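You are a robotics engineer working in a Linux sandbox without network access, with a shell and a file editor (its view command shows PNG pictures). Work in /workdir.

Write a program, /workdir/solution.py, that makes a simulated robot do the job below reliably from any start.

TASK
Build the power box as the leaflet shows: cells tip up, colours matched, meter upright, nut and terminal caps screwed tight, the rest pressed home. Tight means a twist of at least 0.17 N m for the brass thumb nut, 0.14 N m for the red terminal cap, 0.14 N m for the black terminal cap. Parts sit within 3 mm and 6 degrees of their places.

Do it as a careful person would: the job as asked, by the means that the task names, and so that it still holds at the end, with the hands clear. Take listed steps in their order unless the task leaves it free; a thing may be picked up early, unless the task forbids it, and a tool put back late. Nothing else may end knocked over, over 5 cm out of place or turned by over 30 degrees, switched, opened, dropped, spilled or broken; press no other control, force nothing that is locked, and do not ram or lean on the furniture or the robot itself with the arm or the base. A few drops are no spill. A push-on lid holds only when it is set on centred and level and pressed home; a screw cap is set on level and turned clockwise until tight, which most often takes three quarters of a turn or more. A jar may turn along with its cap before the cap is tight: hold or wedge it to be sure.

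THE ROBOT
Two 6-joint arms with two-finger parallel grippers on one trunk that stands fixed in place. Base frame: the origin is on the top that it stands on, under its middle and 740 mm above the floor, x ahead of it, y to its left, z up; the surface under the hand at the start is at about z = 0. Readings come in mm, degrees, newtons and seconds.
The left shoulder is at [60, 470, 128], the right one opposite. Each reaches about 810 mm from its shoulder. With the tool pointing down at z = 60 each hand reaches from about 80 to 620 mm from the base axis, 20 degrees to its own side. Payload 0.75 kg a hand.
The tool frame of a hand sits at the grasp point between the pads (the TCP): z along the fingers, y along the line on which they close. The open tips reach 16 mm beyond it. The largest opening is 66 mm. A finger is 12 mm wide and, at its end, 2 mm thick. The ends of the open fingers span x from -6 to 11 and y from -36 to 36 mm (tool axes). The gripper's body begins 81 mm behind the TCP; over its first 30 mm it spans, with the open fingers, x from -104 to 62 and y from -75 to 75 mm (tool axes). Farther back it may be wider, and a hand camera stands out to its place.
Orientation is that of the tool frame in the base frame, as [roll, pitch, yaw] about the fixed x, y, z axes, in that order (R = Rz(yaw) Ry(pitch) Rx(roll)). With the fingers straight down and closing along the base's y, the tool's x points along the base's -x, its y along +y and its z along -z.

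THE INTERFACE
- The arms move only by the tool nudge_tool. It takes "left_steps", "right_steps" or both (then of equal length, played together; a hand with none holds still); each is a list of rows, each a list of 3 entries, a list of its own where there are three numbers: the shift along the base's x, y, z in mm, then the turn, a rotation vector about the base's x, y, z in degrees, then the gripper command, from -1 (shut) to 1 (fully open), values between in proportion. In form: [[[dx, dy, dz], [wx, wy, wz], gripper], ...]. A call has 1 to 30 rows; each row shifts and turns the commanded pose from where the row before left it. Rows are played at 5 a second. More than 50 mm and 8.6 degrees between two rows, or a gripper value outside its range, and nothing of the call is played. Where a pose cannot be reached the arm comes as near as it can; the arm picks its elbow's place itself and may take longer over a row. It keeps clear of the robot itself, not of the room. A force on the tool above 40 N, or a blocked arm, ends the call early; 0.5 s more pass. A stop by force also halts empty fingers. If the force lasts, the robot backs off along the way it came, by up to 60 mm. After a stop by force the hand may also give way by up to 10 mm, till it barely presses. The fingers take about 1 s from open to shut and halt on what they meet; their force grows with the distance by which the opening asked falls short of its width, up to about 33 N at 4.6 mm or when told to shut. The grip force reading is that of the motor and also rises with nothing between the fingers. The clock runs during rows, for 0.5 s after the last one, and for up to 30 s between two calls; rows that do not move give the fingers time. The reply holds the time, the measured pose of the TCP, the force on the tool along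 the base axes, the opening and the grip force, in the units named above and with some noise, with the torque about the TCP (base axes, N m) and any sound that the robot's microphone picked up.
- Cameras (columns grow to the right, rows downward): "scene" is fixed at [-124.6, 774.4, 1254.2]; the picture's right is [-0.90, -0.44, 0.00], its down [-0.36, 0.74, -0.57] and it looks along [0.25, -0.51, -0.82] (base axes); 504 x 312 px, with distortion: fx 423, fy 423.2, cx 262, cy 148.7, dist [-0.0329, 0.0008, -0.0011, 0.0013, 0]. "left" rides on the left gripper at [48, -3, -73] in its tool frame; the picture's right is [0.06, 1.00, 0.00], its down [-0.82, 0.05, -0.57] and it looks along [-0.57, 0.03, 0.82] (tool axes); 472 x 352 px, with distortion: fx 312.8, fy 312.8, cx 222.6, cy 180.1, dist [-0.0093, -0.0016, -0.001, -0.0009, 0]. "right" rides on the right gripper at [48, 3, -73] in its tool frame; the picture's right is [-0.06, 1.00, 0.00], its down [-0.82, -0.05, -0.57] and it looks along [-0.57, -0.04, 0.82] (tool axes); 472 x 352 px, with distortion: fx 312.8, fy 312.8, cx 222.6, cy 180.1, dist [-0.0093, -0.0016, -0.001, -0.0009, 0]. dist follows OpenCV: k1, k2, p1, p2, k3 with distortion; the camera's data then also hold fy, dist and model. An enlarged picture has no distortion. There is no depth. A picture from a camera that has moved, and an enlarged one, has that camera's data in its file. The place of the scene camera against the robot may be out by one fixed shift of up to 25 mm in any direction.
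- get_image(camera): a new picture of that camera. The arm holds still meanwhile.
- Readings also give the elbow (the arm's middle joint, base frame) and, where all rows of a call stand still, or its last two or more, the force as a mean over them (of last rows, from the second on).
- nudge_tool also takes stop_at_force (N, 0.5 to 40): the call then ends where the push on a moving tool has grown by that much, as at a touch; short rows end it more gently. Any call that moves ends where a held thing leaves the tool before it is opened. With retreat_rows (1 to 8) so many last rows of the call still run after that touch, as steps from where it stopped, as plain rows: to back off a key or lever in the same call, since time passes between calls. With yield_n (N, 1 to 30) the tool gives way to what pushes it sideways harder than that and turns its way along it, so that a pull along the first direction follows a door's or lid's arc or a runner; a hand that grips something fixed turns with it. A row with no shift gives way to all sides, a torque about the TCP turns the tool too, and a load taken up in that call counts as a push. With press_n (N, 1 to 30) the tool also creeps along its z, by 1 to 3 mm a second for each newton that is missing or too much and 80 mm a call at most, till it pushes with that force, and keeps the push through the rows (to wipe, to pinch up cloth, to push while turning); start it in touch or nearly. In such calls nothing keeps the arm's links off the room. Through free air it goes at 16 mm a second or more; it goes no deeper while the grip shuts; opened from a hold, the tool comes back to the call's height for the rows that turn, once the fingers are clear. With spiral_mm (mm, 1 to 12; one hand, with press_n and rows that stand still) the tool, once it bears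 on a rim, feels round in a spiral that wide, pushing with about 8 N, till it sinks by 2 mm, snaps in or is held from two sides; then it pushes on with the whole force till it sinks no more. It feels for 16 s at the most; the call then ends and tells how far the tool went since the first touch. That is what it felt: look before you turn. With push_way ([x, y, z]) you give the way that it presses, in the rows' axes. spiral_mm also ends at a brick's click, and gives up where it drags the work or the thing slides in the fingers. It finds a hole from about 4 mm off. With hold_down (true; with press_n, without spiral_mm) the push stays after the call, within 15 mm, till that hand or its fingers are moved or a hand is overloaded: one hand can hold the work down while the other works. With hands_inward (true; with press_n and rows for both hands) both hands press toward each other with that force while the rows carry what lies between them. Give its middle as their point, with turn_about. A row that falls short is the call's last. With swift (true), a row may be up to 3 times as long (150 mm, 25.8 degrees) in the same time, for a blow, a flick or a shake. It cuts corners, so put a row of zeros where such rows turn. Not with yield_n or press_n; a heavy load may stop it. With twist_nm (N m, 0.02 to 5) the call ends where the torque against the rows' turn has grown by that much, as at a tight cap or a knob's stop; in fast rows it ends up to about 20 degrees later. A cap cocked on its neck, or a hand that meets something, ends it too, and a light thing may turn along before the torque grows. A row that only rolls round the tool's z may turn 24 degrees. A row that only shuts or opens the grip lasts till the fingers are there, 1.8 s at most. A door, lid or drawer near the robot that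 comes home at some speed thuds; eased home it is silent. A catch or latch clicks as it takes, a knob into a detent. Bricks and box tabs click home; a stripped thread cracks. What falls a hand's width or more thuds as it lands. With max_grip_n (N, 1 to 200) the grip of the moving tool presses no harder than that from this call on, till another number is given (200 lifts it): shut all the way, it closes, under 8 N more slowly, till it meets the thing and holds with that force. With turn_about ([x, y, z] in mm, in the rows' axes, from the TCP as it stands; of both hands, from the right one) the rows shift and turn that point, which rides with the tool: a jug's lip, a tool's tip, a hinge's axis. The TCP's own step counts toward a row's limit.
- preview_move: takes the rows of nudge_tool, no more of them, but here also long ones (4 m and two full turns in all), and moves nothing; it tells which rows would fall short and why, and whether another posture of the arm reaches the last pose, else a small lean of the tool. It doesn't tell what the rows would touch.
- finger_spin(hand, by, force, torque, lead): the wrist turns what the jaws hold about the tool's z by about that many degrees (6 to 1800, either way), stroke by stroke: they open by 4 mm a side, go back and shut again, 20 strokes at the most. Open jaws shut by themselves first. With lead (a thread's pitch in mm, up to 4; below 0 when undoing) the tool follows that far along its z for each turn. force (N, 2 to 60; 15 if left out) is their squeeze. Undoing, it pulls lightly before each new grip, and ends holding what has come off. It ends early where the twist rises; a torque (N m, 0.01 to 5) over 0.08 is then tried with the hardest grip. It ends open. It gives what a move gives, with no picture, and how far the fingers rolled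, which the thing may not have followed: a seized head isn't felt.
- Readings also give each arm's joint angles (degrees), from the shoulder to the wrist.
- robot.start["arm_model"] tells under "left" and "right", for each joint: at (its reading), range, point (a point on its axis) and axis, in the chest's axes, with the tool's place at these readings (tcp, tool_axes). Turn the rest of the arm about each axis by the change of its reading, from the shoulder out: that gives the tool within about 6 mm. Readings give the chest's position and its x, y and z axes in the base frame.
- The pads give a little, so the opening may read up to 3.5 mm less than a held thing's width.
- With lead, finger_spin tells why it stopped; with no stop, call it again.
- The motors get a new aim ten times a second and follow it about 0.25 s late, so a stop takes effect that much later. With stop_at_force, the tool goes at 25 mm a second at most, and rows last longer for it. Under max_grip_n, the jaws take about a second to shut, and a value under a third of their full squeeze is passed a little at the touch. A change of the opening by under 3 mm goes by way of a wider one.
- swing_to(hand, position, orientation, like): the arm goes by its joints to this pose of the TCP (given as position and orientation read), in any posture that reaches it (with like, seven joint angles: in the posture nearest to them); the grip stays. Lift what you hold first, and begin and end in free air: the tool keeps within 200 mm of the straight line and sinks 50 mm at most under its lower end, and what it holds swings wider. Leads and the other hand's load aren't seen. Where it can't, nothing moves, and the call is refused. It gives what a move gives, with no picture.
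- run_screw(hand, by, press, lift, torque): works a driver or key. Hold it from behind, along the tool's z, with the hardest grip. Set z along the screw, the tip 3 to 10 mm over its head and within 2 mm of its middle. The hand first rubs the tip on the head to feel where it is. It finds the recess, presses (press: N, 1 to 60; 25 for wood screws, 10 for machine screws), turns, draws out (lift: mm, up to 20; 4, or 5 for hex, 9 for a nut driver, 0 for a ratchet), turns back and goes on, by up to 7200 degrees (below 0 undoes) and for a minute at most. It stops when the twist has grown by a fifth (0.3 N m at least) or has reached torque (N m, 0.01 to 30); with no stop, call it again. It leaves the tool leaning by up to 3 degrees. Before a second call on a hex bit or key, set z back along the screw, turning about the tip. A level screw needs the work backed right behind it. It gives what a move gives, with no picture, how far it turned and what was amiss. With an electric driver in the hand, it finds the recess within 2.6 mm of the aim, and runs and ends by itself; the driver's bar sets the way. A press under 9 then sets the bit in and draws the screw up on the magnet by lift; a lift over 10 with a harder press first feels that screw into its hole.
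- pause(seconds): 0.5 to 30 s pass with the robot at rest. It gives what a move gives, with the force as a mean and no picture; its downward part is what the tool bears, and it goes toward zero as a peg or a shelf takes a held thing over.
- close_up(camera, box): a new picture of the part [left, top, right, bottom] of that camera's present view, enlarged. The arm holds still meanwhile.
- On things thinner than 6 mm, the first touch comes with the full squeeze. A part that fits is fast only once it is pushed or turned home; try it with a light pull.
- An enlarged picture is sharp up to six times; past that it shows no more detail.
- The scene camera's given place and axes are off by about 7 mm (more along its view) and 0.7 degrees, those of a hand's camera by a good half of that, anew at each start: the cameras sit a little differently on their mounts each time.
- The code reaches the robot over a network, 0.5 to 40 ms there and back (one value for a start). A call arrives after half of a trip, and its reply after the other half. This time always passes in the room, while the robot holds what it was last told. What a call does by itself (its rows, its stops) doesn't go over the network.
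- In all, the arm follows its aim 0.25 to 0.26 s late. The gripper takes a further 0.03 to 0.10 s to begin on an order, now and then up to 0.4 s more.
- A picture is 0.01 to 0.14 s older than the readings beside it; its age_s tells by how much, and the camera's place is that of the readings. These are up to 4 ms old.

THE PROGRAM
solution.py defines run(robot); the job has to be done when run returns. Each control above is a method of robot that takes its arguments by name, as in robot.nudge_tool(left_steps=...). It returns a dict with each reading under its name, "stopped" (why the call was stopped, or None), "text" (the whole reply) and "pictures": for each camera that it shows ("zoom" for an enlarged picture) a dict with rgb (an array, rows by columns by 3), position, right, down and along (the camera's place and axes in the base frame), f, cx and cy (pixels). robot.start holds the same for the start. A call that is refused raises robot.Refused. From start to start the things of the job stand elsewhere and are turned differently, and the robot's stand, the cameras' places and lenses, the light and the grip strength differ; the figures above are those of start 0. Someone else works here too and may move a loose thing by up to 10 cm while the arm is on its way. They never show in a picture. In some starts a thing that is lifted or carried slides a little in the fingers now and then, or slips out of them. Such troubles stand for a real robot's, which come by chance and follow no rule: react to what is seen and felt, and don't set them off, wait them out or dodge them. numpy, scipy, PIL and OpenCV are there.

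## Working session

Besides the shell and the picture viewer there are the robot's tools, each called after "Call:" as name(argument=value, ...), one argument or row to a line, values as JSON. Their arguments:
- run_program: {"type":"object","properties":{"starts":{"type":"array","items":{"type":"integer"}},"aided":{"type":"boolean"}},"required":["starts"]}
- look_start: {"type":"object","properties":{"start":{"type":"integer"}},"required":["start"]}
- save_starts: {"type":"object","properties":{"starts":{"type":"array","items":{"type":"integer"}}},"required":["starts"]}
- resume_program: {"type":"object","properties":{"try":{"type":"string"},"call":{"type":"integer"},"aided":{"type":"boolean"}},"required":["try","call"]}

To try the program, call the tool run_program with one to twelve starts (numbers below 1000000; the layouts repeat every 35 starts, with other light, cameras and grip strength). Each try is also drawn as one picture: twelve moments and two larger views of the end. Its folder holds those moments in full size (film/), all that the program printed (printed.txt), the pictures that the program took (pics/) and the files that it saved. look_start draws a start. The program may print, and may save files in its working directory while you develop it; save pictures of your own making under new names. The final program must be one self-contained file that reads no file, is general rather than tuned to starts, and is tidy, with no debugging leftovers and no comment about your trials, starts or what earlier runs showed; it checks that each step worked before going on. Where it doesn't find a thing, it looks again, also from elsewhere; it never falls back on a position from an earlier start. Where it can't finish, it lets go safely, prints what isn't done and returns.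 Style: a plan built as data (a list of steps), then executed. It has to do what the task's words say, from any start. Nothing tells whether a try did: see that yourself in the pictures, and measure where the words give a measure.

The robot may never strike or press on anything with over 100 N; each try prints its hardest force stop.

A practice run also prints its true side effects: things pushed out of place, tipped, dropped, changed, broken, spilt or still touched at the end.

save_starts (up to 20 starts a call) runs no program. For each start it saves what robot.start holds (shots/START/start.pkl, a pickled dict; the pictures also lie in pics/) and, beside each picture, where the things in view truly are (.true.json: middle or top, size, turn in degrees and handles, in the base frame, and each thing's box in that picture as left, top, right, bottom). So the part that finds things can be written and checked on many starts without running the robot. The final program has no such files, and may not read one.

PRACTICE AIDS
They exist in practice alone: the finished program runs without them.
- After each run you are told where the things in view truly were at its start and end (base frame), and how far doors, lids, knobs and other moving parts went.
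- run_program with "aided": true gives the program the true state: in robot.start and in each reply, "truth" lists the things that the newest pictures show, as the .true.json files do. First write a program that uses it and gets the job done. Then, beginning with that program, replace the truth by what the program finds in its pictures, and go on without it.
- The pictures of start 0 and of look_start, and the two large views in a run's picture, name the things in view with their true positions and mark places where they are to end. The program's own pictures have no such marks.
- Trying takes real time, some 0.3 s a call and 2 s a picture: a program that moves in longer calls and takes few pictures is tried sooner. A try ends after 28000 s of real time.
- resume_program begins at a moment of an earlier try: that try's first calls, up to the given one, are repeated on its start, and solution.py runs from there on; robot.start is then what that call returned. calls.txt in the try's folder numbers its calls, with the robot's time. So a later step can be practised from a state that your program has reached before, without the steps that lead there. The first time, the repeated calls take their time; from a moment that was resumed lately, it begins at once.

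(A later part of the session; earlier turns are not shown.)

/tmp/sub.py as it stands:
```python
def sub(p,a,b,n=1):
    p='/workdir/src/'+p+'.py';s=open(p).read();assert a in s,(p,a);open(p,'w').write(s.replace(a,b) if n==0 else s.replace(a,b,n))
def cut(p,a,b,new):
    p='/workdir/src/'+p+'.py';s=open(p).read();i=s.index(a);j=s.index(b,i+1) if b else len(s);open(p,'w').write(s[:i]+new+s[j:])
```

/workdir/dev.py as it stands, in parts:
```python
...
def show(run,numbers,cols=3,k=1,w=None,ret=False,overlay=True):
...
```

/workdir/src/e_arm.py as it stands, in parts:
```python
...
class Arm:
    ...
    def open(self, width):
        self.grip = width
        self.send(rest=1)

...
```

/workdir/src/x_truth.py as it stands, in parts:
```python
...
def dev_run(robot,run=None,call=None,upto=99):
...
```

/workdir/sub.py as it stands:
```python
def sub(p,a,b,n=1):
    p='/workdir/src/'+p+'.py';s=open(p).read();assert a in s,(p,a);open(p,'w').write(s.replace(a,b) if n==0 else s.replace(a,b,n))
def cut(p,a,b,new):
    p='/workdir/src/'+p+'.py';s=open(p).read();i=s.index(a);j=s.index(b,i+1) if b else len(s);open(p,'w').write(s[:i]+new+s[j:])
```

```bash
cd /workdir; for s in 1 3; do echo "== $s"; grep -E "=====|TROUBLE|GAVE|survey|calib" runs/021_start$s/log.txt | cut -c1-150 | awk '/=====/{printf "\n%s %s %s:",$1,$2,$5" "$6;next}{$1="";$2="";printf "%s;",$0}'; echo; done
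```

```text
== 1
  calib [2.21 1.45 2.87 1.06 1.2 0.82 0.48 1.46 1.27 0.97] [360.3 8.2 0.0 | 0.0 0.0 -94.0];  survey 28 ['tray 0.72 349,241', 'cell 0.66 458,0', 'nut 0.71 249,-69', 'relay 0.73 464,-116', 'red fuse 0.73 350,391 lying', 'cell 0.48 14;
216 188.1 cell :
263 230.5 cell :
307 261.9 cell :
353 295.7 cell :
406 343.2 cell :
449 375.6 cell :
488 405.2 plate :
522 431.5 nut :  TROUBLE the nut lies otherwise than it was seen;
650 601.5 red fuse:  TROUBLE no hand can take the red fuse to its place;  TROUBLE no hand can take the red fuse to its place;  TROUBLE no hand can take the red fuse to its place;  TROUBLE no hand can take the red fuse to its place;  TROUBLE no hand can take the red fuse to its place;  TROUBLE no hand can take the red fuse to its place;  GAVE UP no hand can take the red fuse to its place;
651 603.1 blue fuse:
684 626.1 yellow fuse:  TROUBLE the fingers missed the yellow fuse;  TROUBLE the fingers missed the yellow fuse;  TROUBLE the fingers missed the yellow fuse;  TROUBLE the left arm was stopped: stopped in row 13 (left hand): the arm was blocked (arm near the robot's body); the commanded pose is no;  TROUBLE the fingers missed the yellow fuse;  TROUBLE the fingers missed the yellow fuse;  GAVE UP the fingers missed the yellow fuse;
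756 698.3 relay :
794 728.1 relay :
823 746.1 charger :  TROUBLE the charger is not where it was seen;  survey 35 ['tray 0.72 349,241', 'red fuse 0.73 350,391 lying', 'wider nut 0.71 462,504', 'red cap 0.80 248,-301', 'knob 0.71 400,-414', 'o;  TROUBLE the charger is not where it was seen;  survey 32 ['red fuse 0.73 350,391 lying', 'wider nut 0.71 462,504', 'red cap 0.80 248,-301', 'knob 0.71 400,-414', 'outlet 0.79 49,-142',;  survey 28 ['hood 0.67 518,-338', 'tray 0.74 349,236', 'red fuse 0.72 350,391 lying', 'outlet 0.77 50,-143', 'meter 0.68 107,-265', 'red ca;  TROUBLE no charger was found;  survey 27 ['hood 0.67 518,-338', 'red cap 0.68 247,-301', 'outlet 0.79 49,-142', 'meter 0.70 107,-264', 'knob 0.70 400,-413', 'tray 0.74 3;  TROUBLE no charger was found;  survey 26 ['hood 0.67 518,-338', 'tray 0.74 349,238', 'red cap 0.70 247,-300', 'black cap 0.65 401,-139', 'meter 0.64 330,-242 lying', 'kn;  TROUBLE no charger was found;  survey 28 ['hood 0.67 518,-338', 'tray 0.74 349,238', 'black cap 0.71 402,-140', 'red cap 0.79 248,-300', 'knob 0.71 400,-413', 'meter 0.6;  TROUBLE no charger was found;  GAVE UP no charger was found;
1717 1583.2 hood :
1761 1624.0 knob :
1807 1657.6 outlet :
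1838 1682.2 meter :
1870 1713.0 red cap:
1946 1776.0 black cap:  TROUBLE the black cap lies otherwise than it was seen;
== 3
  calib [1.44 2.11 2.71 1.88 1.72 1.4 2.69 1.7 1.52 1.7 ] [345.1 7.5 0.0 | 0.0 0.0 87.3];  survey 9 ['nut 0.66 186,0', 'blue fuse 0.73 234,96', 'cell 0.59 268,267', 'relay 0.83 320,234', 'yellow fuse 0.65 395,240', 'red fuse 0.73;
95 91.9 cell :
157 145.4 cell :
189 169.8 cell :
238 208.4 cell :
292 282.1 cell :
341 336.3 cell :
388 390.5 plate :
436 443.8 nut :
503 492.9 red fuse:
540 525.9 blue fuse:
573 552.7 yellow fuse:
609 581.8 relay :
645 613.2 relay :
679 637.1 charger :
731 689.1 hood :
782 738.9 knob :  TROUBLE the knob lies otherwise than it was seen;
833 796.4 outlet :  TROUBLE the right arm was stopped: stopped in row 4 (right hand): the arm was blocked (upper arm on something outside); the commanded pose;  TROUBLE the right arm was stopped: stopped in row 4 (right hand): the force on the tool passed its limit at 40 N (the readings are from af;  TROUBLE the right arm was stopped: stopped in row 4 (right hand): the arm was blocked (upper arm on something outside); the commanded pose;  TROUBLE the right arm was stopped: stopped in row 4 (right hand): the force on the tool passed its limit at 40 N (the readings are from af;  TROUBLE the right arm was stopped: stopped in row 4 (right hand): the arm was blocked (upper arm on something outside); the commanded pose;  TROUBLE the right arm was stopped: stopped in row 4 (right hand): the arm was blocked (upper arm on something outside); the commanded pose;  GAVE UP the right arm was stopped: stopped in row 4 (right hand): the arm was blocked (upper arm on something outside); the commanded pose;
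854 820.5 meter :  TROUBLE the hood has been moved;  TROUBLE the hood has been moved;  TROUBLE the meter cannot be brought to its place as it is held;  TROUBLE the right arm was stopped: stopped in row 19 (right hand): the force on the tool passed its limit at 46 N (the readings are from a;
953 934.5 red cap:  TROUBLE the right arm was stopped: stopped in row 19 (right hand): the arm was blocked (upper arm on something outside); the commanded pos;  TROUBLE the right arm was stopped: stopped in row 4 (right hand): the arm was blocked (upper arm on something outside); the commanded pose;  TROUBLE the right arm was stopped: stopped in row 1 (right hand): the arm was blocked (upper arm on something outside); the commanded pose;  TROUBLE the right arm was stopped: stopped in row 3 (right hand): the arm was blocked (upper arm on something outside); the commanded pose;  TROUBLE the right arm was stopped: stopped in row 2 (right hand): the arm was blocked (upper arm on something outside); the commanded pose;  TROUBLE the right arm was stopped: stopped in row 3 (right hand): the arm was blocked (upper arm on something outside); the commanded pose;  GAVE UP the right arm was stopped: stopped in row 3 (right hand): the arm was blocked (upper arm on something outside); the commanded pose;
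962 948.5 black cap:  TROUBLE the right arm was stopped: stopped in row 2 (right hand): the arm was blocked (upper arm on something outside); the commanded pose;
```

View /workdir/runs/021_start3/film.png

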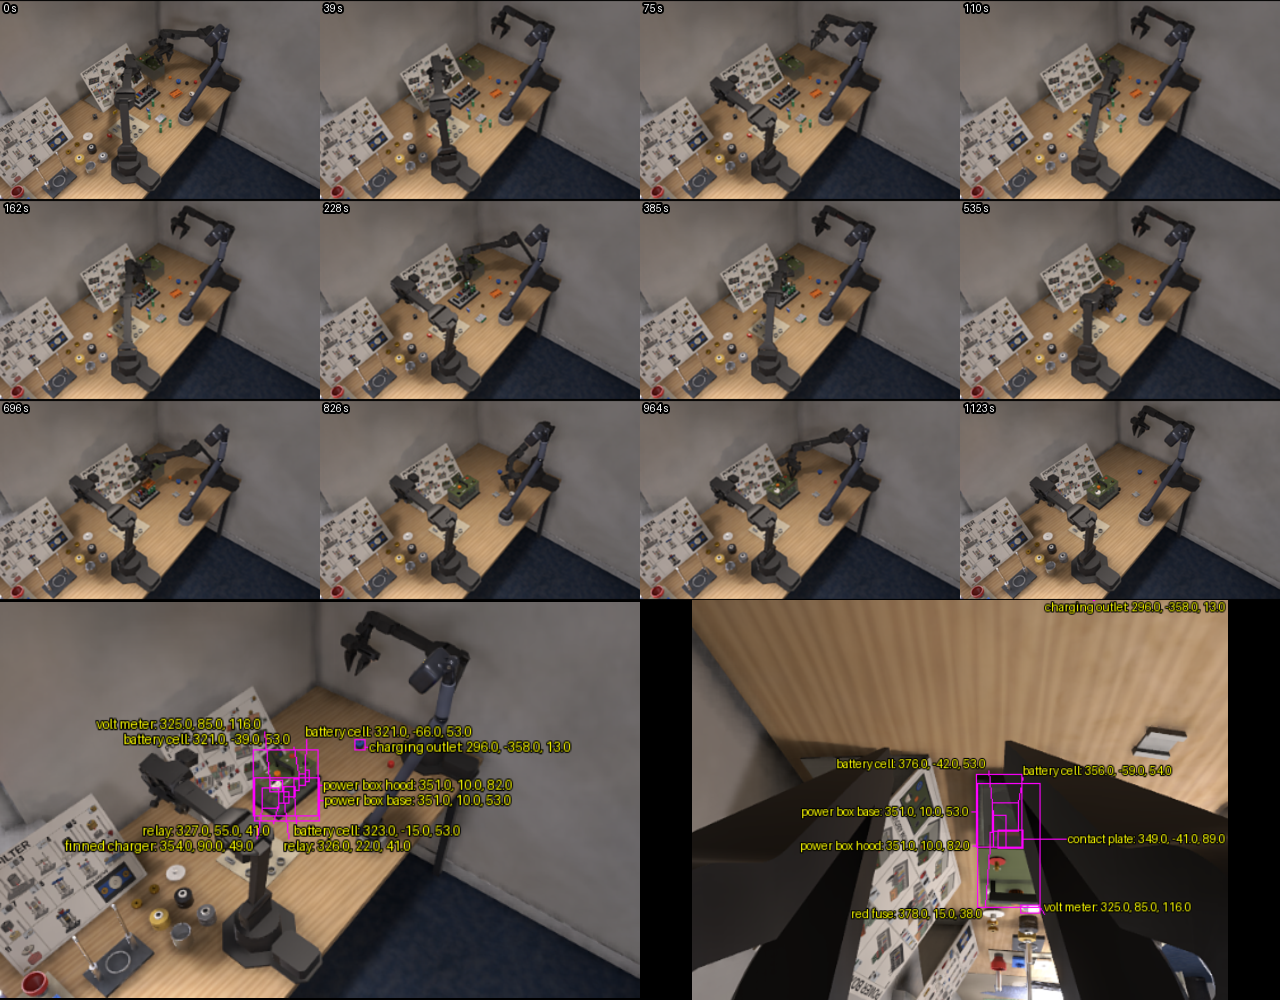

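```bash
cd /workdir
W=210 ./lg 021_start1 '19 red cap' 'black cap' | grep -v -E "travel|witness" | head -75
```

```text
(no output)
```

```bash
cd /workdir; grep -n "=====" runs/021_start1/log.txt | tail -3; cat > lg <<'E'
#!/bin/bash
# lg run [from-pattern] [to-pattern]: log without settle noise; Q=1 drops the calls that hold no news
sed -E 's/ +(left|right) joints allow[^]]*\]//g; s/> nudge_ \{.(l|r)(eft|ight)_steps.: /> \1{/; s/ \/? ?stops so far.*//; s/ +/ /g' /workdir/runs/$1/log.txt | sed -n "/${2:-calib}/,/${3:-NEVER}/{p;/${3:-NEVER}/q}" | awk '/ settle /{s=1;next} s&&/ > /&&!/STOP|heard/{s=0;next} {s=0;print}' | grep -v -E "${X:-witness}" | awk -v q=${Q:-0} '!(q&&/ > /&&!/STOP|heard/)' | cut -c1-${W:-200}
E
W=210 Q=1 X="travel|witness" ./lg 021_start1 '= 18 red cap' '= 19 black'
```

```text
1779:1838 1682.2 ===== 17 meter
1829:1870 1713.0 ===== 18 red cap
1934:1946 1776.0 ===== 19 black cap
1870 1713.0 ===== 18 red cap
1870 1713.0 route red cap 44 [('right', '[248.1 -305.1 20.3 | -178.3 22.6 -90.2]', '[334.0 77.0 138.7 | -179.5 27.2 -93.6]')]
1872 1717.4 locate red cap view 1067 0.68 1.0 known 0.79 best red cap 0.74 [ -0.08 -1.16 -0.04 -2.24 0.67 -10.74]
1876 1720.7 between view 1068 0.62 1.0 [-0.04 -0.88 0.71 1.22 -0.69 -4.05]
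1877 1721.7 gripped 23.4 of 24
1879 1725.0 sight view 1069 0.74 199 [-0.03 0.67 -0.23 -0.1 0.49 -0.19] [359.4 10.8 11.6 | -0.0 0.0 -94.0]
1881 1726.1 sight view 1070 0.75 305 [-0.13 0.56 -0.21 -0.15 0.12 0.03] [359.1 11.1 11.5 | -0.1 -0.1 -94.0]
1882 1726.1 gauge view 1071 0.67 84 [ 0.28 0.19 1.05 -0.15 0.58 0.93] loose 0.55 [ -2.34 -0.15 2.37 1.56 -16.45 -0.45]
1884 1728.2 > r{3} [334.39 78.34 151.96] F [ 7.6 13.8 2.3] M [-0.2, -0.09, 0.02] w 23.4 33.3 heard: snap
1885 1728.2 gauge view 1072 0.63 85 [-0.54 -0.71 -0.41 0.01 -0.35 -0.12] loose 0.63 [-0.53 -0.69 -0.45 -0.08 -0.39 0.01]
1886 1728.2 sight view 1073 0.69 216 [ 0.13 -0.17 0.25 -0.09 0.14 0.08] [359.1 10.8 11.8 | -0.2 -0.2 -93.9]
1891 1732.0 over [-0.3 0.6 12.5 | -0.3 -0.1 0.1]
1894 1733.9 SUNK red cap -0.45 [-0.8 0.9 12.4 | -0.2 -0.1 0.2]
1896 1734.6 gauge view 1075 0.62 84 [ 0.18 -0.07 -0.28 0.02 0.71 -0.33] loose 0.62 [ 0.2 -0.05 -0.33 0.01 0.75 0.05]
1897 1734.6 sight view 1076 0.69 222 [ 0.1 -0.03 0.17 -0.05 0.03 0.02] [359.2 10.7 12.1 | -0.3 -0.3 -93.9]
1897 1734.6 entered [-1.1 1.7 12.2 | -0.0 -0.7 0.4] ['snap']
1899 1735.8 > r{1} [335.49 80.32 152.6 ] F [4.3 7.4 3.9] M [-0.28, 0.21, 0.04] w 28.3 0.0 heard: thud
1901 1737.3 sight view 1078 0.83 115 [-0.27 -0.07 0.05 0.17 -0.1 0.01] [359.1 11.0 11.9 | -0.2 -0.1 -93.9]
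1902 1737.3 INSPECT red cap view 1079 0.04 87 [-1.5 -1.5 3.9 | -4.2 5.8 -0.2] ['snap', 'thud']
1906 1746.7 sight view 1081 0.69 117 [-0.48 -1.35 -0.5 -0.01 -0.02 -0.21] [358.4 9.5 11.5 | -0.2 -0.1 -94.1]
1908 1747.7 sight view 1082 0.71 106 [ 0.06 0.14 -0.07 0.04 0.06 0.2 ] [358.6 9.8 11.3 | -0.2 -0.1 -93.9]
1915 1754.0 > l{15, 'twist_nm': 0.06} [332.97 78.19 143.12] F [-5.7 7.4 -3.9] M [-0.34, -0.12, 0.01] w 0.0 25.5 STOP stopped in row 3 (left hand): the torque grew by the amount asked; the commanded pose is now 
1915 1754.0 stroke 0 8.52 lag [ 0. 1.14 0.37 0. -0. 0. ] Mz 0.01 h 3.9 [ 3.69 -0.75 24.76]
1919 1756.7 sight view 1084 0.45 117 [ 0.02 1.09 0.58 0.09 -0.08 -0.93] [357.6 10.7 11.8 | -0.2 0.0 -94.8]
1940 1772.4 TWISTS [[0.1 0.09 0.05 0.08 0.15 0.1 0.04 0.05 0.12 0.09 0.05 0.11 0.1 0.08 0.1 0.13]
 [0.15 0.15 0.13 0.13 0.18 0.09 0.06 0.1 0.09 0.1 0.08 0.13 0.16 0.11 0.17 0.22]] ['snap', 'pop']
1944 1776.0 sight view 1085 0.52 256 [-0.33 -1.6 1.59 0.01 0.11 1.82] [359.3 9.9 13.4 | -0.3 0.0 -93.0]
1945 1776.0 INSPECT red cap view 1086 0.11 99 [-0.5 -1.3 3.4 | -5.6 3.3 0.0] ['snap', 'pop']
1946 1776.0 ===== 19 black cap
```

```bash
cd /workdir; W=330 ./lg 021_start1 '^ *1877 ' '^ *1884 '; W=200 X="travel|witness|sight" ./lg 021_start1 '= 14 hood' '= 18 red' | awk '!/ > /||/heard|STOP|reach/'
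```

```text
1877 1721.7 > r{1} [ 247.62 -305.61 22.03] F [ 3.7 3.6 -0.5] M [-0.01, -0.24, -0.03] w 23.4 33.8
1877 1721.7 gripped 23.4 of 24
1877 1721.7 travel right [ 60.03 40.19 41.97 10.85 77.88 -36.21] level 70 slack 0.0
1878 1725.0 > r{14} [332.13 78.92 184.13] F [-11.5 -20.4 -6.9] M [0.32, -0.05, -0.03] w 23.4 33.0
1879 1725.0 sight view 1069 0.74 199 [-0.03 0.67 -0.23 -0.1 0.49 -0.19] [359.4 10.8 11.6 | -0.0 0.0 -94.0]
1879 1725.0 travel right [ 59.93 40.63 42.02 11.18 77.7 -36.1 ] level 0 slack 9.5
1880 1726.1 > r{2} [336.08 78.69 177.66] F [-1.1 -1.5 3.1] M [-0.23, -0.01, -0.03] w 23.4 32.8
1881 1726.1 sight view 1070 0.75 305 [-0.13 0.56 -0.21 -0.15 0.12 0.03] [359.1 11.1 11.5 | -0.1 -0.1 -94.0]
1882 1726.1 gauge view 1071 0.67 84 [ 0.28 0.19 1.05 -0.15 0.58 0.93] loose 0.55 [ -2.34 -0.15 2.37 1.56 -16.45 -0.45]
1883 1727.0 > r{1} [335.08 78.81 174.72] F [ 9.2 16.5 4.9] M [-0.3, 0.03, 0.02] w 23.4 33.6
1884 1728.2 > r{3} [334.39 78.34 151.96] F [ 7.6 13.8 2.3] M [-0.2, -0.09, 0.02] w 23.4 33.3 heard: snap
1717 1583.2 ===== 14 hood
1717 1583.2 route hood 36 [('right', '[514.9 -337.8 137.1 | -179.9 18.0 173.8]', '[356.5 10.9 149.9 | 180.0 17.9 176.5]')]
1721 1590.7 locate hood view 1010 0.58 0.34 known 0.67 best hood 0.64 [ 1.64 -0.36 0.86 0.06 -0.47 0. ]
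1725 1593.7 between view 1011 0.58 0.31 [-0.41 -0.03 0.07 0.01 0.5 0.04]
1726 1594.7 gripped 11.5 of 12
1731 1599.6 gauge view 1014 0.59 149 [-0.63 -0.01 -0.18 0.03 -0.08 0.13] loose 0.59 [-1.07 0.02 0.08 0.03 -0.36 0.15]
1734 1602.0 gauge view 1015 0.55 149 [ 0.06 -0.39 -0.06 0.1 0.03 -0.02] loose 0.56 [-1.18 -0.26 0.73 0.14 -0.77 0.14]
1740 1606.0 over [0.2 0.6 13.2 | 0.0 0.4 -1.4]
1741 1606.0 TRUTH hood [-0.05 1. 13. ] yaw -95.0 tilt 1 [24.0, 163.0] carrier [351.0, 9.0, 53.0] -93.0
1743 1608.1 SUNK hood 0.27 [2.6 -0.8 7.7 | -0.2 -0.1 -1.2]
1744 1609.0 pushed 3 [3.6 -1.0 7.8 | -0.2 -0.2 -1.4]
1746 1612.5 > r{10, 'press_n': 8, 'spiral_mm': 4, 'push_way': [0, 0, -1]} [356.42 10.34 148.65] F [ 6.6 16.4 7.6] M [-0.47, 0.45, -0.17] w 11.5 32.7 STOP stopped in row 10 (right hand): it sank and be
1746 1612.5 spiralled [-2.5 1.3 0.3 | 0.6 1.4 -0.7]
1748 1613.2 gauge view 1018 0.55 150 [ 0.48 -3.05 0.43 1.38 0.04 -0.41] loose 0.57 [ 0.57 -3.12 0.35 1.51 0.07 -0.32]
1749 1613.2 entered [0.6 1.2 -0.7 | 0.6 -0.0 -0.7] ['snap']
1750 1613.2 TRUTH hood [0. 0. 0.] yaw -94.0 tilt 0 [12.0, 148.0] carrier [351.0, 9.0, 53.0] -93.0
1758 1621.8 pressed [-0.14 -1.32 1.66] ['snap']
1761 1624.0 TRUTH hood [0. 0. 0.] yaw -94.0 tilt 0 [12.0, 148.0] carrier [351.0, 9.0, 53.0] -93.0
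1761 1624.0 ===== 15 knob
1761 1624.0 route knob 32 [('right', '[400.0 -413.8 21.5 | 179.5 1.4 179.9]', '[357.9 -25.2 137.4 | -179.9 0.0 -123.4]')]
1763 1627.2 locate knob view 1022 0.71 1.0 known 0.71 best knob 0.77 [-0.2 -0.46 1.19 -0.23 -0.76 1.23]
1767 1630.1 between view 1023 0.64 1.0 [ 0.39 -0.24 -0.39 1.14 -0.2 -2.83]
1768 1631.1 gripped 20.6 of 22
1773 1635.2 gauge view 1026 0.49 68 [-0.04 0.42 -0.8 0.73 -1.82 0.39] loose 0.49 [ 0.06 0.38 1.65 0.49 9.94 -0.15]
1776 1637.3 gauge view 1027 0.55 68 [-0.65 -0.45 -0.43 0.54 -2.55 0.44] loose 0.58 [-0.52 -0.47 -0.86 0.37 -2.87 0.08]
1779 1639.1 over [-0.0 0.2 15.1 | 1.3 1.5 0.1]
1782 1641.4 SUNK knob 8.78 [-0.0 -0.1 3.2 | 1.0 0.9 0.4]
1783 1642.4 pushed 3 [0.2 -0.2 2.7 | 0.4 0.1 0.3]
1784 1643.3 pushed 3 [0.2 -0.3 2.6 | 0.3 0.2 0.5]
1785 1644.3 pushed 3 [0.2 -0.2 2.6 | 0.4 0.1 0.5]
1786 1645.2 pushed 6 [0.3 -0.3 2.3 | 0.5 0.2 0.7]
1787 1646.1 > r{2} [356.39 -25.42 137.71] F [ 2.9 3.8 17.3] M [-0.14, 0.18, 0.06] w 20.6 33.1 heard: snap
1787 1646.1 pushed 6 [0.6 -0.7 1.5 | 0.3 0.2 0.9]
1789 1646.8 gauge view 1030 0.64 68 [-0.23 -0.43 -0.2 -0.19 -1.43 -0.4 ] loose 0.65 [-0.02 -0.38 -1.16 -0.32 -3.73 -0.08]
1790 1646.8 entered [0.5 0.6 1.4 | 1.0 1.6 1.3] ['snap']
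1795 1649.6 INSPECT knob view 1034 0.69 133 [-0.5 0.2 2.9 | 0.9 1.8 -0.2] ['snap']
1802 1655.5 pressed [0.36 0.37 1.69] ['snap']
1806 1657.6 INSPECT knob view 1037 0.58 114 [-0.3 -0.1 2.0 | 1.0 1.0 0.0] ['snap']
1807 1657.6 ===== 16 outlet
1807 1657.6 route outlet 35 [('right', '[50.0 -144.1 33.7 | 179.7 0.4 -62.6]', '[325.5 -64.3 131.2 | 179.9 -0.9 -138.9]')]
1809 1662.3 locate outlet view 1039 0.81 1.0 known 0.78 best outlet 0.87 [ 0.78 1.08 0.11 -1.07 -0.55 0.02]
1813 1665.2 between view 1040 0.82 1.0 [ 0.23 -0.12 0.08 -0.32 -0.32 -0.02]
1814 1666.7 gripped 34.6 of 36
1819 1671.5 gauge view 1043 0.68 182 [-0.38 -0.2 -0.14 -0.56 -0.26 -0.07] loose 0.68 [-0.45 -0.06 -0.08 -0.91 -0.36 -0.17]
1822 1673.7 gauge view 1044 0.69 181 [-0.24 -0.67 -0.04 0.21 -0.28 0.02] loose 0.7 [-0.23 -0.74 -0.07 0.38 -0.28 0.07]
1825 1675.4 over [-0.1 0.4 22.8 | 0.3 -0.2 -0.1]
1828 1677.7 SUNK outlet 9.26 [-0.0 0.3 4.7 | -0.6 -2.1 -0.0]
1829 1678.6 > r{2} [326.28 -60.79 135.67] F [ 5.4 7.5 13.5] M [-0.2, 0.36, -0.03] w 34.6 33.2 heard: snap
1829 1678.6 pushed 3 [0.4 -0.0 0.8 | -0.1 -0.4 -0.1]
1831 1679.3 gauge view 1047 0.74 180 [ 0.52 0.3 -0.38 -0.42 0.72 0.05] loose 0.75 [ 0.55 0.38 -0.4 -0.6 0.78 -0. ]
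1832 1679.3 entered [0.6 0.0 0.3 | -1.0 -0.3 -0.0] ['snap']
1837 1682.2 INSPECT outlet view 1051 0.77 214 [0.0 -0.3 1.0 | -0.6 0.6 0.2] ['snap']
1838 1682.2 ===== 17 meter
1838 1682.2 route meter 35 [('right', '[108.1 -263.6 33.7 | -179.7 -3.7 -105.8]', '[382.4 -64.5 137.4 | 179.9 0.4 145.9]')]
1840 1685.2 locate meter view 1053 0.57 1.0 known 0.69 best meter 0.63 [ 1.14 -0. 0.09 0.55 -0.27 0.2 ]
1843 1687.9 between view 1054 0.41 1.0 [ 0.13 0.2 0.25 -0.36 -0.09 0.09]
1844 1688.9 gripped 34.3 of 36
1849 1694.0 gauge view 1057 0.74 125 [-0.35 0.46 -0.54 0.07 -1.04 0.26] loose 0.74 [-0.37 0.43 -0.54 0.16 -1.11 0.3 ]
1852 1695.9 gauge view 1058 0.74 126 [ 0.18 -0.19 0.18 0.09 -0.06 0.05] loose 0.74 [ 0.15 -0.22 0.19 0.18 -0.1 0.08]
1855 1697.6 over [0.3 0.5 20.0 | 0.3 -0.2 -0.0]
1856 1697.6 TRUTH meter [ 0.21 0.25 19.95] yaw -94.0 tilt 3 [121.0, 149.0] carrier [351.0, 9.0, 80.0] -94.0
1858 1699.7 SUNK meter -0.09 [2.5 -0.8 14.1 | -0.3 -1.1 0.1]
1859 1700.6 pushed 3 [3.5 -1.7 14.0 | -0.5 -1.3 0.1]
1861 1709.3 > r{10, 'press_n': 8, 'spiral_mm': 4, 'push_way': [0, 0, -1]} [382.92 -65.71 135.91] F [6.3 8.7 5.1] M [-0.59, 0.19, -0.05] w 34.3 32.4 STOP stopped in row 10 (right hand): it sank and bea
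1861 1709.3 spiralled [0.0 0.2 -0.5 | 0.2 -0.1 -0.0]
1863 1710.0 gauge view 1061 0.71 99 [ 0.11 -0.12 -0.14 0.52 1.48 -0.62] loose 0.74 [ 1.24 -0.28 -1.1 1. 2.83 -0.74]
1864 1710.0 entered [0.5 0.4 -0.9 | -1.4 -0.0 0.8] ['snap, pop']
1865 1710.0 TRUTH meter [-0.79 0.18 -0.05] yaw -93.0 tilt 0 [102.0, 128.0] carrier [351.0, 9.0, 80.0] -94.0
1869 1713.0 INSPECT meter view 1065 0.75 134 [-0.1 -1.3 0.2 | -3.6 -0.4 0.9] ['snap, pop']
1870 1713.0 TRUTH meter [ 0.21 0.25 -0.05] yaw -93.0 tilt 0 [102.0, 128.0] carrier [351.0, 10.0, 80.0] -94.0
1870 1713.0 ===== 18 red cap
```

```bash
cd /workdir; for s in 1 3; do grep -E "  over |SUNK|INSPECT|spiralled" runs/021_start$s/log.txt | sed -E 's/ +/ /g; s/^ ?[0-9]+ [0-9.]+ //; s/INSPECT [a-z ]+view/=>/' | awk '/^over/{printf "\n"}{printf "%s ",$0}' | sed -E 's/(over|spiralled) \[([^|]*)\|[^]]*\]/\1 \2/g'; done; echo; W=260 Q=1 X="travel|witness|sight" ./lg 021_start1 'INSPECT nut' '= 8 red' ;  W=260 Q=1 X="travel|witness|sight" ./lg 021_start3 'INSPECT nut' '= 8 red'
```

```text
over 0.4 0.8 24.2  SUNK cell 4.24 [-0.1 -0.4 13.3 | -0.7 0.5 -0.2] => 177 0.59 120 [0.4 -0.7 2.7 | 0.5 0.2 -0.0] [] => 180 0.59 97 [0.2 -1.0 1.3 | 0.4 0.1 0.0] [] 
over 0.6 1.1 22.7  SUNK cell 3.51 [-0.6 -0.4 14.0 | -0.4 0.5 -0.0] => 194 0.54 118 [-0.1 -1.2 2.4 | 0.4 -0.1 -0.0] [] => 197 0.61 121 [-0.1 -1.1 2.3 | 0.1 0.1 0.0] [] 
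over 0.8 0.9 25.9  SUNK cell 6.38 [-2.2 -2.5 11.1 | -0.9 1.1 0.0] => 211 0.51 120 [-0.4 -0.7 2.6 | 0.8 -0.4 0.0] [] => 214 0.51 116 [-0.3 -0.5 3.0 | 0.7 -0.5 0.0] [] 
over 1.6 3.3 26.3  SUNK cell -1.57 [-0.8 0.5 19.1 | 0.0 0.8 -0.1] spiralled -2.7 -3.6 0.3  => 228 0.58 121 [-0.7 -1.1 3.5 | 0.3 -0.3 -0.3] [] => 231 0.55 121 [-0.6 -1.0 3.7 | 0.4 -0.5 0.0] [] 
over -0.0 -0.2 19.6  SUNK cell 0.16 [-0.1 -1.0 17.3 | -0.6 -0.1 0.4] => 245 0.47 121 [0.5 -0.8 2.8 | 0.6 0.3 -0.0] [] => 248 0.52 119 [0.7 -0.7 3.0 | 0.4 0.2 -0.0] [] 
over -0.1 0.0 22.0  SUNK cell 4.51 [-1.2 -0.7 13.0 | -0.7 0.6 -0.1] => 262 0.45 120 [1.5 -1.3 1.7 | -0.8 -2.4 0.1] [] 
over -0.5 0.2 22.1  SUNK plate 8.0 [-0.0 -0.7 13.0 | -0.8 -1.7 0.1] => 275 0.84 215 [0.0 -0.6 -0.1 | 0.2 -0.1 0.2] [] 
over 0.4 0.1 21.6  SUNK nut 2.45 [0.8 0.3 10.6 | -0.6 0.6 -0.1] spiralled 2.4 2.6 -0.6  => 289 0.38 105 [0.8 -0.3 4.6 | -2.1 0.1 0.6] [] => 301 0.35 103 [-0.1 0.4 -1.1 | 0.4 0.6 -0.8] [] 
over -1.6 -0.8 15.3  SUNK blue fuse 5.89 [-0.9 -0.9 5.1 | -0.6 2.6 -0.1] => 315 0.53 77 [-0.5 0.7 -2.4 | 2.0 1.7 1.2] ['snap'] 
over -1.3 0.5 21.9  SUNK relay 5.89 [-0.1 -0.1 4.1 | -0.6 -0.7 -0.2] => 339 0.62 182 [-1.0 -0.3 -0.9 | -0.4 0.2 -0.3] ['snap'] 
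over 0.1 0.1 11.6  SUNK relay 5.84 [-0.5 0.1 4.2 | -1.0 -0.2 0.3] => 353 0.69 182 [-1.3 0.2 -1.3 | 0.5 1.6 -0.2] ['snap'] 
over 0.2 0.6 13.2  SUNK hood 0.27 [2.6 -0.8 7.7 | -0.2 -0.1 -1.2] spiralled -2.5 1.3 0.3  
over -0.0 0.2 15.1  SUNK knob 8.78 [-0.0 -0.1 3.2 | 1.0 0.9 0.4] => 1034 0.69 133 [-0.5 0.2 2.9 | 0.9 1.8 -0.2] ['snap'] => 1037 0.58 114 [-0.3 -0.1 2.0 | 1.0 1.0 0.0] ['snap'] 
over -0.1 0.4 22.8  SUNK outlet 9.26 [-0.0 0.3 4.7 | -0.6 -2.1 -0.0] => 1051 0.77 214 [0.0 -0.3 1.0 | -0.6 0.6 0.2] ['snap'] 
over 0.3 0.5 20.0  SUNK meter -0.09 [2.5 -0.8 14.1 | -0.3 -1.1 0.1] spiralled 0.0 0.2 -0.5  => 1065 0.75 134 [-0.1 -1.3 0.2 | -3.6 -0.4 0.9] ['snap, pop'] 
over -0.3 0.6 12.5  SUNK red cap -0.45 [-0.8 0.9 12.4 | -0.2 -0.1 0.2] => 1079 0.04 87 [-1.5 -1.5 3.9 | -4.2 5.8 -0.2] ['snap', 'thud'] => 1086 0.11 99 [-0.5 -1.3 3.4 | -5.6 3.3 0.0] ['snap', 'pop'] 
over 0.2 -0.0 17.2  SUNK black cap -0.24 [1.2 0.5 12.2 | -0.7 -0.2 0.4] => 1101 0.12 68 [0.4 -0.0 0.3 | -1.1 -3.1 0.1] ['snap', 'thud'] => 1108 0.16 99 [0.6 1.2 -3.7 | 4.5 2.0 2.4] ['snap', 'pop', 'pop', 'snap'] 
over -0.4 -0.6 20.6  SUNK cell -3.26 [-0.7 1.3 20.8 | 0.2 -0.6 -0.2] spiralled -1.2 -4.3 -7.4  
over -1.3 -0.8 31.4  SUNK cell 2.09 [1.3 1.2 15.4 | 0.1 -0.9 0.2] => 86 0.61 117 [0.2 0.8 2.5 | -1.2 -0.0 -0.3] [] => 89 0.64 122 [-0.3 0.5 3.2 | -1.1 0.2 -0.0] [] 
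over 0.0 0.1 17.7  SUNK cell 18.24 [1.4 0.1 -0.7 | 0.5 -0.8 -0.7] => 103 0.52 100 [-1.1 0.5 0.3 | 1.4 1.7 0.1] [] 
over 1.7 -1.2 27.5  SUNK cell 5.67 [-1.3 0.8 11.8 | 1.0 0.5 0.2] => 117 0.54 121 [-1.0 0.1 3.2 | -0.4 0.0 0.0] [] => 120 0.54 122 [-1.0 0.4 2.5 | 0.3 0.3 -0.0] [] 
over 1.0 -0.6 25.0  SUNK cell -2.76 [2.2 -1.1 20.3 | 0.0 -0.1 -0.8] spiralled 10.1 -6.5 12.6  spiralled 8.8 -8.7 4.9  => 134 0.22 165 [-1.5 -1.5 7.5 | -2.0 2.2 -0.0] [] => 137 0.24 128 [-2.3 -2.4 10.9 | -6.5 5.8 -2.1] [] 
over 1.0 -0.3 21.1  SUNK cell -0.43 [1.9 1.3 17.9 | 0.6 -0.4 0.5] spiralled 1.2 1.2 -4.5  => 151 0.58 108 [0.2 0.6 3.0 | -0.5 0.6 -0.0] [] => 154 0.52 124 [0.1 0.2 2.9 | -0.3 0.2 0.0] [] 
over -1.4 -0.8 29.8  SUNK cell -4.81 [1.9 1.0 22.3 | 0.3 -0.3 0.2] spiralled 2.6 1.0 9.6  spiralled -6.2 -3.9 -15.9  => 168 0.54 122 [-0.2 0.4 2.6 | -0.8 0.5 -0.0] [] => 171 0.59 121 [0.1 0.5 2.9 | -0.8 0.7 -0.0] [] 
over 0.6 -0.3 22.6  SUNK plate -0.23 [-1.2 0.3 21.2 | 0.0 0.5 0.2] spiralled -0.5 0.9 5.8  spiralled 1.3 -0.4 1.9  => 184 0.59 240 [0.6 -0.8 5.9 | -7.8 3.6 -0.2] [] => 187 0.51 179 [1.1 -0.6 5.6 | -7.4 4.7 -0.4] [] 
over -0.1 0.2 15.5  SUNK nut 7.61 [-0.5 -0.2 5.4 | -0.6 0.1 0.2] => 200 0.41 101 [2.3 -2.1 2.1 | -5.1 -4.4 -1.3] [] => 206 0.39 104 [-0.1 -0.7 4.3 | -1.5 -2.5 -0.1] [] 
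over -1.3 -1.1 22.6  SUNK red fuse -0.62 [1.1 0.6 11.6 | -0.3 0.5 -0.2] spiralled -0.1 -0.8 2.2  => 220 0.45 97 [-3.9 2.0 -1.0 | 2.5 9.4 1.3] ['snap'] 
over -1.1 -0.6 18.3  SUNK blue fuse 2.24 [0.8 0.4 8.8 | 0.2 -0.1 0.1] spiralled 0.9 -0.3 4.5  => 234 0.47 97 [1.1 -0.9 -0.6 | -1.3 -4.0 1.1] ['snap'] 
over -0.7 -0.2 17.1  SUNK yellow fuse 1.14 [0.7 0.4 9.9 | 0.1 -0.1 -0.2] spiralled 0.7 -0.0 5.0  => 248 0.51 97 [1.7 -1.2 0.2 | -1.1 -4.6 0.5] ['snap'] 
over -0.4 0.7 15.1  SUNK relay 2.37 [0.1 0.3 7.6 | -0.1 -1.0 -0.3] spiralled -1.3 -0.1 0.1  => 262 0.62 199 [-1.5 0.1 -0.2 | -0.1 0.2 -0.2] ['snap'] 
over -0.7 -0.5 13.1  SUNK relay 4.04 [0.0 -0.2 6.0 | -0.5 0.6 0.2] => 276 0.68 182 [-1.5 0.5 -0.3 | -0.3 3.5 0.2] ['snap'] 
over -0.9 -0.1 16.6  SUNK charger 4.88 [-0.7 -0.4 7.1 | -0.1 -1.0 0.8] => 293 0.61 196 [-0.3 -0.3 -0.0 | 0.1 -0.1 1.2] ['snap'] 
over -2.1 -0.0 11.3  SUNK hood 6.46 [-2.9 1.8 1.5 | -0.1 0.5 -0.7] 
over -0.2 -0.0 15.2  SUNK knob 2.34 [-2.6 2.1 9.7 | -0.1 0.3 -0.2] spiralled -2.4 2.6 6.6  => 321 0.33 127 [-0.4 0.3 7.1 | -5.1 8.0 1.6] [] => 324 0.71 135 [-0.6 0.5 2.0 | -0.8 -1.3 -0.0] ['snap'] 
over 1.2 -9.6 32.5  SUNK meter -6.68 [-2.4 -7.0 20.7 | 5.1 40.0 134.6] spiralled -14.2 -2.8 29.2  
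over 0.5 -0.2 11.6  SUNK meter 13.28 [-1.2 -0.5 0.7 | 1.0 0.4 0.2] => 364 0.84 120 [0.1 -2.6 0.6 | -7.4 0.3 1.5] ['snap'] 
over -0.2 0.1 19.5  SUNK black cap 0.6 [0.4 -2.3 11.4 | 0.3 -0.4 0.6] spiralled 11.7 -7.0 2.5  
over -0.4 -0.1 19.0  SUNK black cap 5.01 [-1.6 -0.6 7.0 | 3.7 3.2 1.0] => 384 0.07 101 [-1.0 -0.2 11.3 | -0.8 5.1 -0.0] ['thud'] => 397 0.09 87 [0.6 0.1 -2.5 | 0.9 -3.9 -0.0] ['thud'] 
 560 480.2 INSPECT nut view 289 0.38 105 [0.8 -0.3 4.6 | -2.1 0.1 0.6] []
 561 480.2 TRUTH nut [-0.15 0.43 5. ] yaw 141.0 tilt 0 [99.0, 114.0] carrier [352.0, 7.0, 53.0] -94.0
 571 496.6 stroke 0 322.87 lag [-0.12 0.34 0.01 0.46 0.2 0.34] Mz 0.06 h 3.68 [-1.08 -0. 23.14]
 581 512.4 stroke 1 324.52 lag [-0.18 0.39 -0.06 0.51 0.3 0.53] Mz 0.05 h 2.78 [-1.53 0.07 23.09]
 591 527.3 stroke 2 324.62 lag [-0.13 0.61 -0.35 0.24 0.32 0.5 ] Mz 0.04 h 1.88 [-1.84 0.04 23.67]
 601 543.5 stroke 3 324.72 lag [ 0.02 0.32 0.05 -0.08 0.14 0.56] Mz 0.05 h 0.98 [-1.23 0.45 22.53]
 609 557.0 stroke 4 325.03 lag [-0.01 0.29 0.14 -0.12 0.05 0.35] Mz -0.01 h 0.08 [-1.16 0.71 21.45]
 619 572.0 stroke 5 325.45 lag [ 0.06 0.25 0.21 -0.03 -0. 0.75] Mz 0.01 h 0.0 [-1.52 -0.21 21.04]
 629 586.0 > l{15, 'twist_nm': 0.06} [361.6 60.82 111.12] F [ 7. -8.9 3.8] M [0.29, 0.43, -0.14] w 23.4 33.0 STOP stopped in row 11 (left hand): the torque grew by the amount asked; the commanded pose is now the measured one stopped in row 11 (left hand): the 
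 629 586.0 stroke 6 224.91 lag [ 0. 1.24 0.37 0. -0. 0. ] Mz -0.14 h 0.0 [-1.81 -1.57 18.3 ]
 630 586.0 TRUTH nut [-0.09 0.33 -1. ] yaw 137.0 tilt 0 [93.0, 108.0] carrier [351.0, 9.0, 53.0] -93.0
 644 597.6 TWISTS [[0.19 0.23 0.1 0.25 0.38 0.35]
 [0.19 0.31 0.12 0.33 0.42 0.46]] []
 649 601.5 INSPECT nut view 301 0.35 103 [-0.1 0.4 -1.1 | 0.4 0.6 -0.8] []
 650 601.5 TRUTH nut [-0.09 0.33 -1. ] yaw 109.0 tilt 0 [93.0, 108.0] carrier [351.0, 9.0, 53.0] -93.0
 650 601.5 ===== 8 red fuse
 461 460.2 INSPECT nut view 200 0.41 101 [2.3 -2.1 2.1 | -5.1 -4.4 -1.3] []
 462 460.2 TRUTH nut [-0.09 0.33 6. ] yaw 15.0 tilt 4 [98.0, 116.0] carrier [347.0, 5.0, 53.0] 87.0
 472 472.1 > r{15, 'twist_nm': 0.06} [345.37 -42.02 117.68] F [-3.9 -6.6 -2. ] M [0.23, -0.01, -0.04] w 23.6 20.9 STOP stopped in row 3 (right hand): the torque grew by the amount asked; the commanded pose is now the measured one stopped in row 3 (right hand):
 472 472.1 stroke 0 32.23 lag [0. 1.26 0.37 0. 0. 0. ] Mz -0.04 h 2.01 [ 0.48 -2.14 24.29]
 473 472.1 TRUTH nut [-0.09 0.33 7. ] yaw -14.0 tilt 2 [100.0, 116.0] carrier [347.0, 5.0, 53.0] 87.0
 497 490.0 TWISTS [[ 0.05 0.12 0.04 0.16 0.09 0.13 0.09 0.18 0.09 0.17 0.2 0.19 0.19 0.15 0.19 0.18]
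 [ 0.05 0.14 0.04 0.15 -0.01 0.17 -0.03 0.16 0.03 0.14 0.17 0.17 0.16 0.18 0.23 0.25]] []
 502 492.9 INSPECT nut view 206 0.39 104 [-0.1 -0.7 4.3 | -1.5 -2.5 -0.1] []
 503 492.9 TRUTH nut [-0.03 -0.67 5. ] yaw -135.0 tilt 0 [99.0, 114.0] carrier [347.0, 5.0, 53.0] 87.0
 503 492.9 ===== 8 red fuse
```

```bash
cd /workdir; for s in 3; do grep -E "  over |witness over" runs/021_start$s/log.txt | grep witness | awk '{printf "%s ",$5}'; echo; grep -A2 "  over " runs/021_start$s/log.txt | grep -E "over \[|TRUTH" | sed -E 's/ +/ /g; s/^ ?[0-9]+ [0-9.]+ //; s/\[[0-9., ]*\] carrier.*//' | awk '/^over/{printf "\n"}{printf "%s ",$0}' ; done; ./py -c "
from dev import *
N=[int(l.split()[-1]) for l in open('runs/021_start3/log.txt') if 'witness over' in l]
show('021_start3',[N[i] for i in(0,4,6,7,8,9,12,14,15,16,18,19)],cols=4,w=1600)"
```

```text
75 81 98 112 129 146 163 179 195 215 229 243 257 271 288 303 316 336 359 373 379 

over [-0.4 -0.6 20.6 | -0.4 -0.3 0.1] TRUTH cell [-0.45 -0.66 19. ] yaw -175.0 tilt 1  
over [-1.3 -0.8 31.4 | -0.4 0.3 0.3] TRUTH cell [-1.45 -0.71 30. ] yaw -171.0 tilt 1  
over [0.0 0.1 17.7 | -0.6 0.1 -0.8] TRUTH cell [-0.62 -0.74 17. ] yaw -95.0 tilt 2  
over [1.7 -1.2 27.5 | 0.0 -0.6 -0.1] TRUTH cell [ 2.58 -1.86 25. ] yaw 146.0 tilt 1  
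over [1.0 -0.6 25.0 | -0.7 -0.2 -0.2] TRUTH cell [ 2.31 0.05 22. ] yaw -115.0 tilt 1  
over [1.0 -0.3 21.1 | 0.0 0.2 0.3] TRUTH cell [-25.45 -0.6 0. ] yaw -171.0 tilt 0  
over [-1.4 -0.8 29.8 | -0.3 0.7 0.1] TRUTH cell [-24.67 0.36 0. ] yaw -103.0 tilt 0  
over [0.6 -0.3 22.6 | -0.0 0.1 -0.0] TRUTH plate [ 0.96 -0.62 22.95] yaw -93.0 tilt 1  
over [-0.1 0.2 15.5 | -0.7 -0.5 0.3] TRUTH nut [-0.09 0.33 15. ] yaw 15.0 tilt 1  
over [-1.3 -1.1 22.6 | -1.1 1.4 -0.2] TRUTH red fuse [ 0.41 0.3 20. ] yaw 87.0 tilt 2  
over [-1.1 -0.6 18.3 | -0.6 0.7 0.1] TRUTH blue fuse [-2.57 0.24 13. ] yaw 88.0 tilt 2  
over [-0.7 -0.2 17.1 | -0.4 0.6 -0.2] TRUTH yellow fuse [-2.44 -1.65 12. ] yaw -93.0 tilt 2  
over [-0.4 0.7 15.1 | -0.2 -0.3 -0.0] TRUTH relay [-0.38 0.59 14.95] yaw 88.0 tilt 1  
over [-0.7 -0.5 13.1 | -0.6 0.7 0.2] TRUTH relay [ 0.73 -0.62 13.95] yaw -92.0 tilt 1  
over [-0.9 -0.1 16.6 | -0.4 -0.3 0.3] TRUTH charger [-0.9 0.14 17. ] yaw 88.0 tilt 1  
over [-2.1 -0.0 11.3 | -0.5 0.2 -0.8] TRUTH hood [-2.05 0.89 12. ] yaw 87.0 tilt 0  
over [-0.2 -0.0 15.2 | -0.3 -0.2 -0.2] 
over [1.2 -9.6 32.5 | 3.9 42.0 133.7] 
over [0.5 -0.2 11.6 | 0.5 -0.7 0.2] 
over [-0.2 0.1 19.5 | 0.1 -1.1 -0.2] 
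over [-0.4 -0.1 19.0 | 2.1 2.3 1.7] 
```

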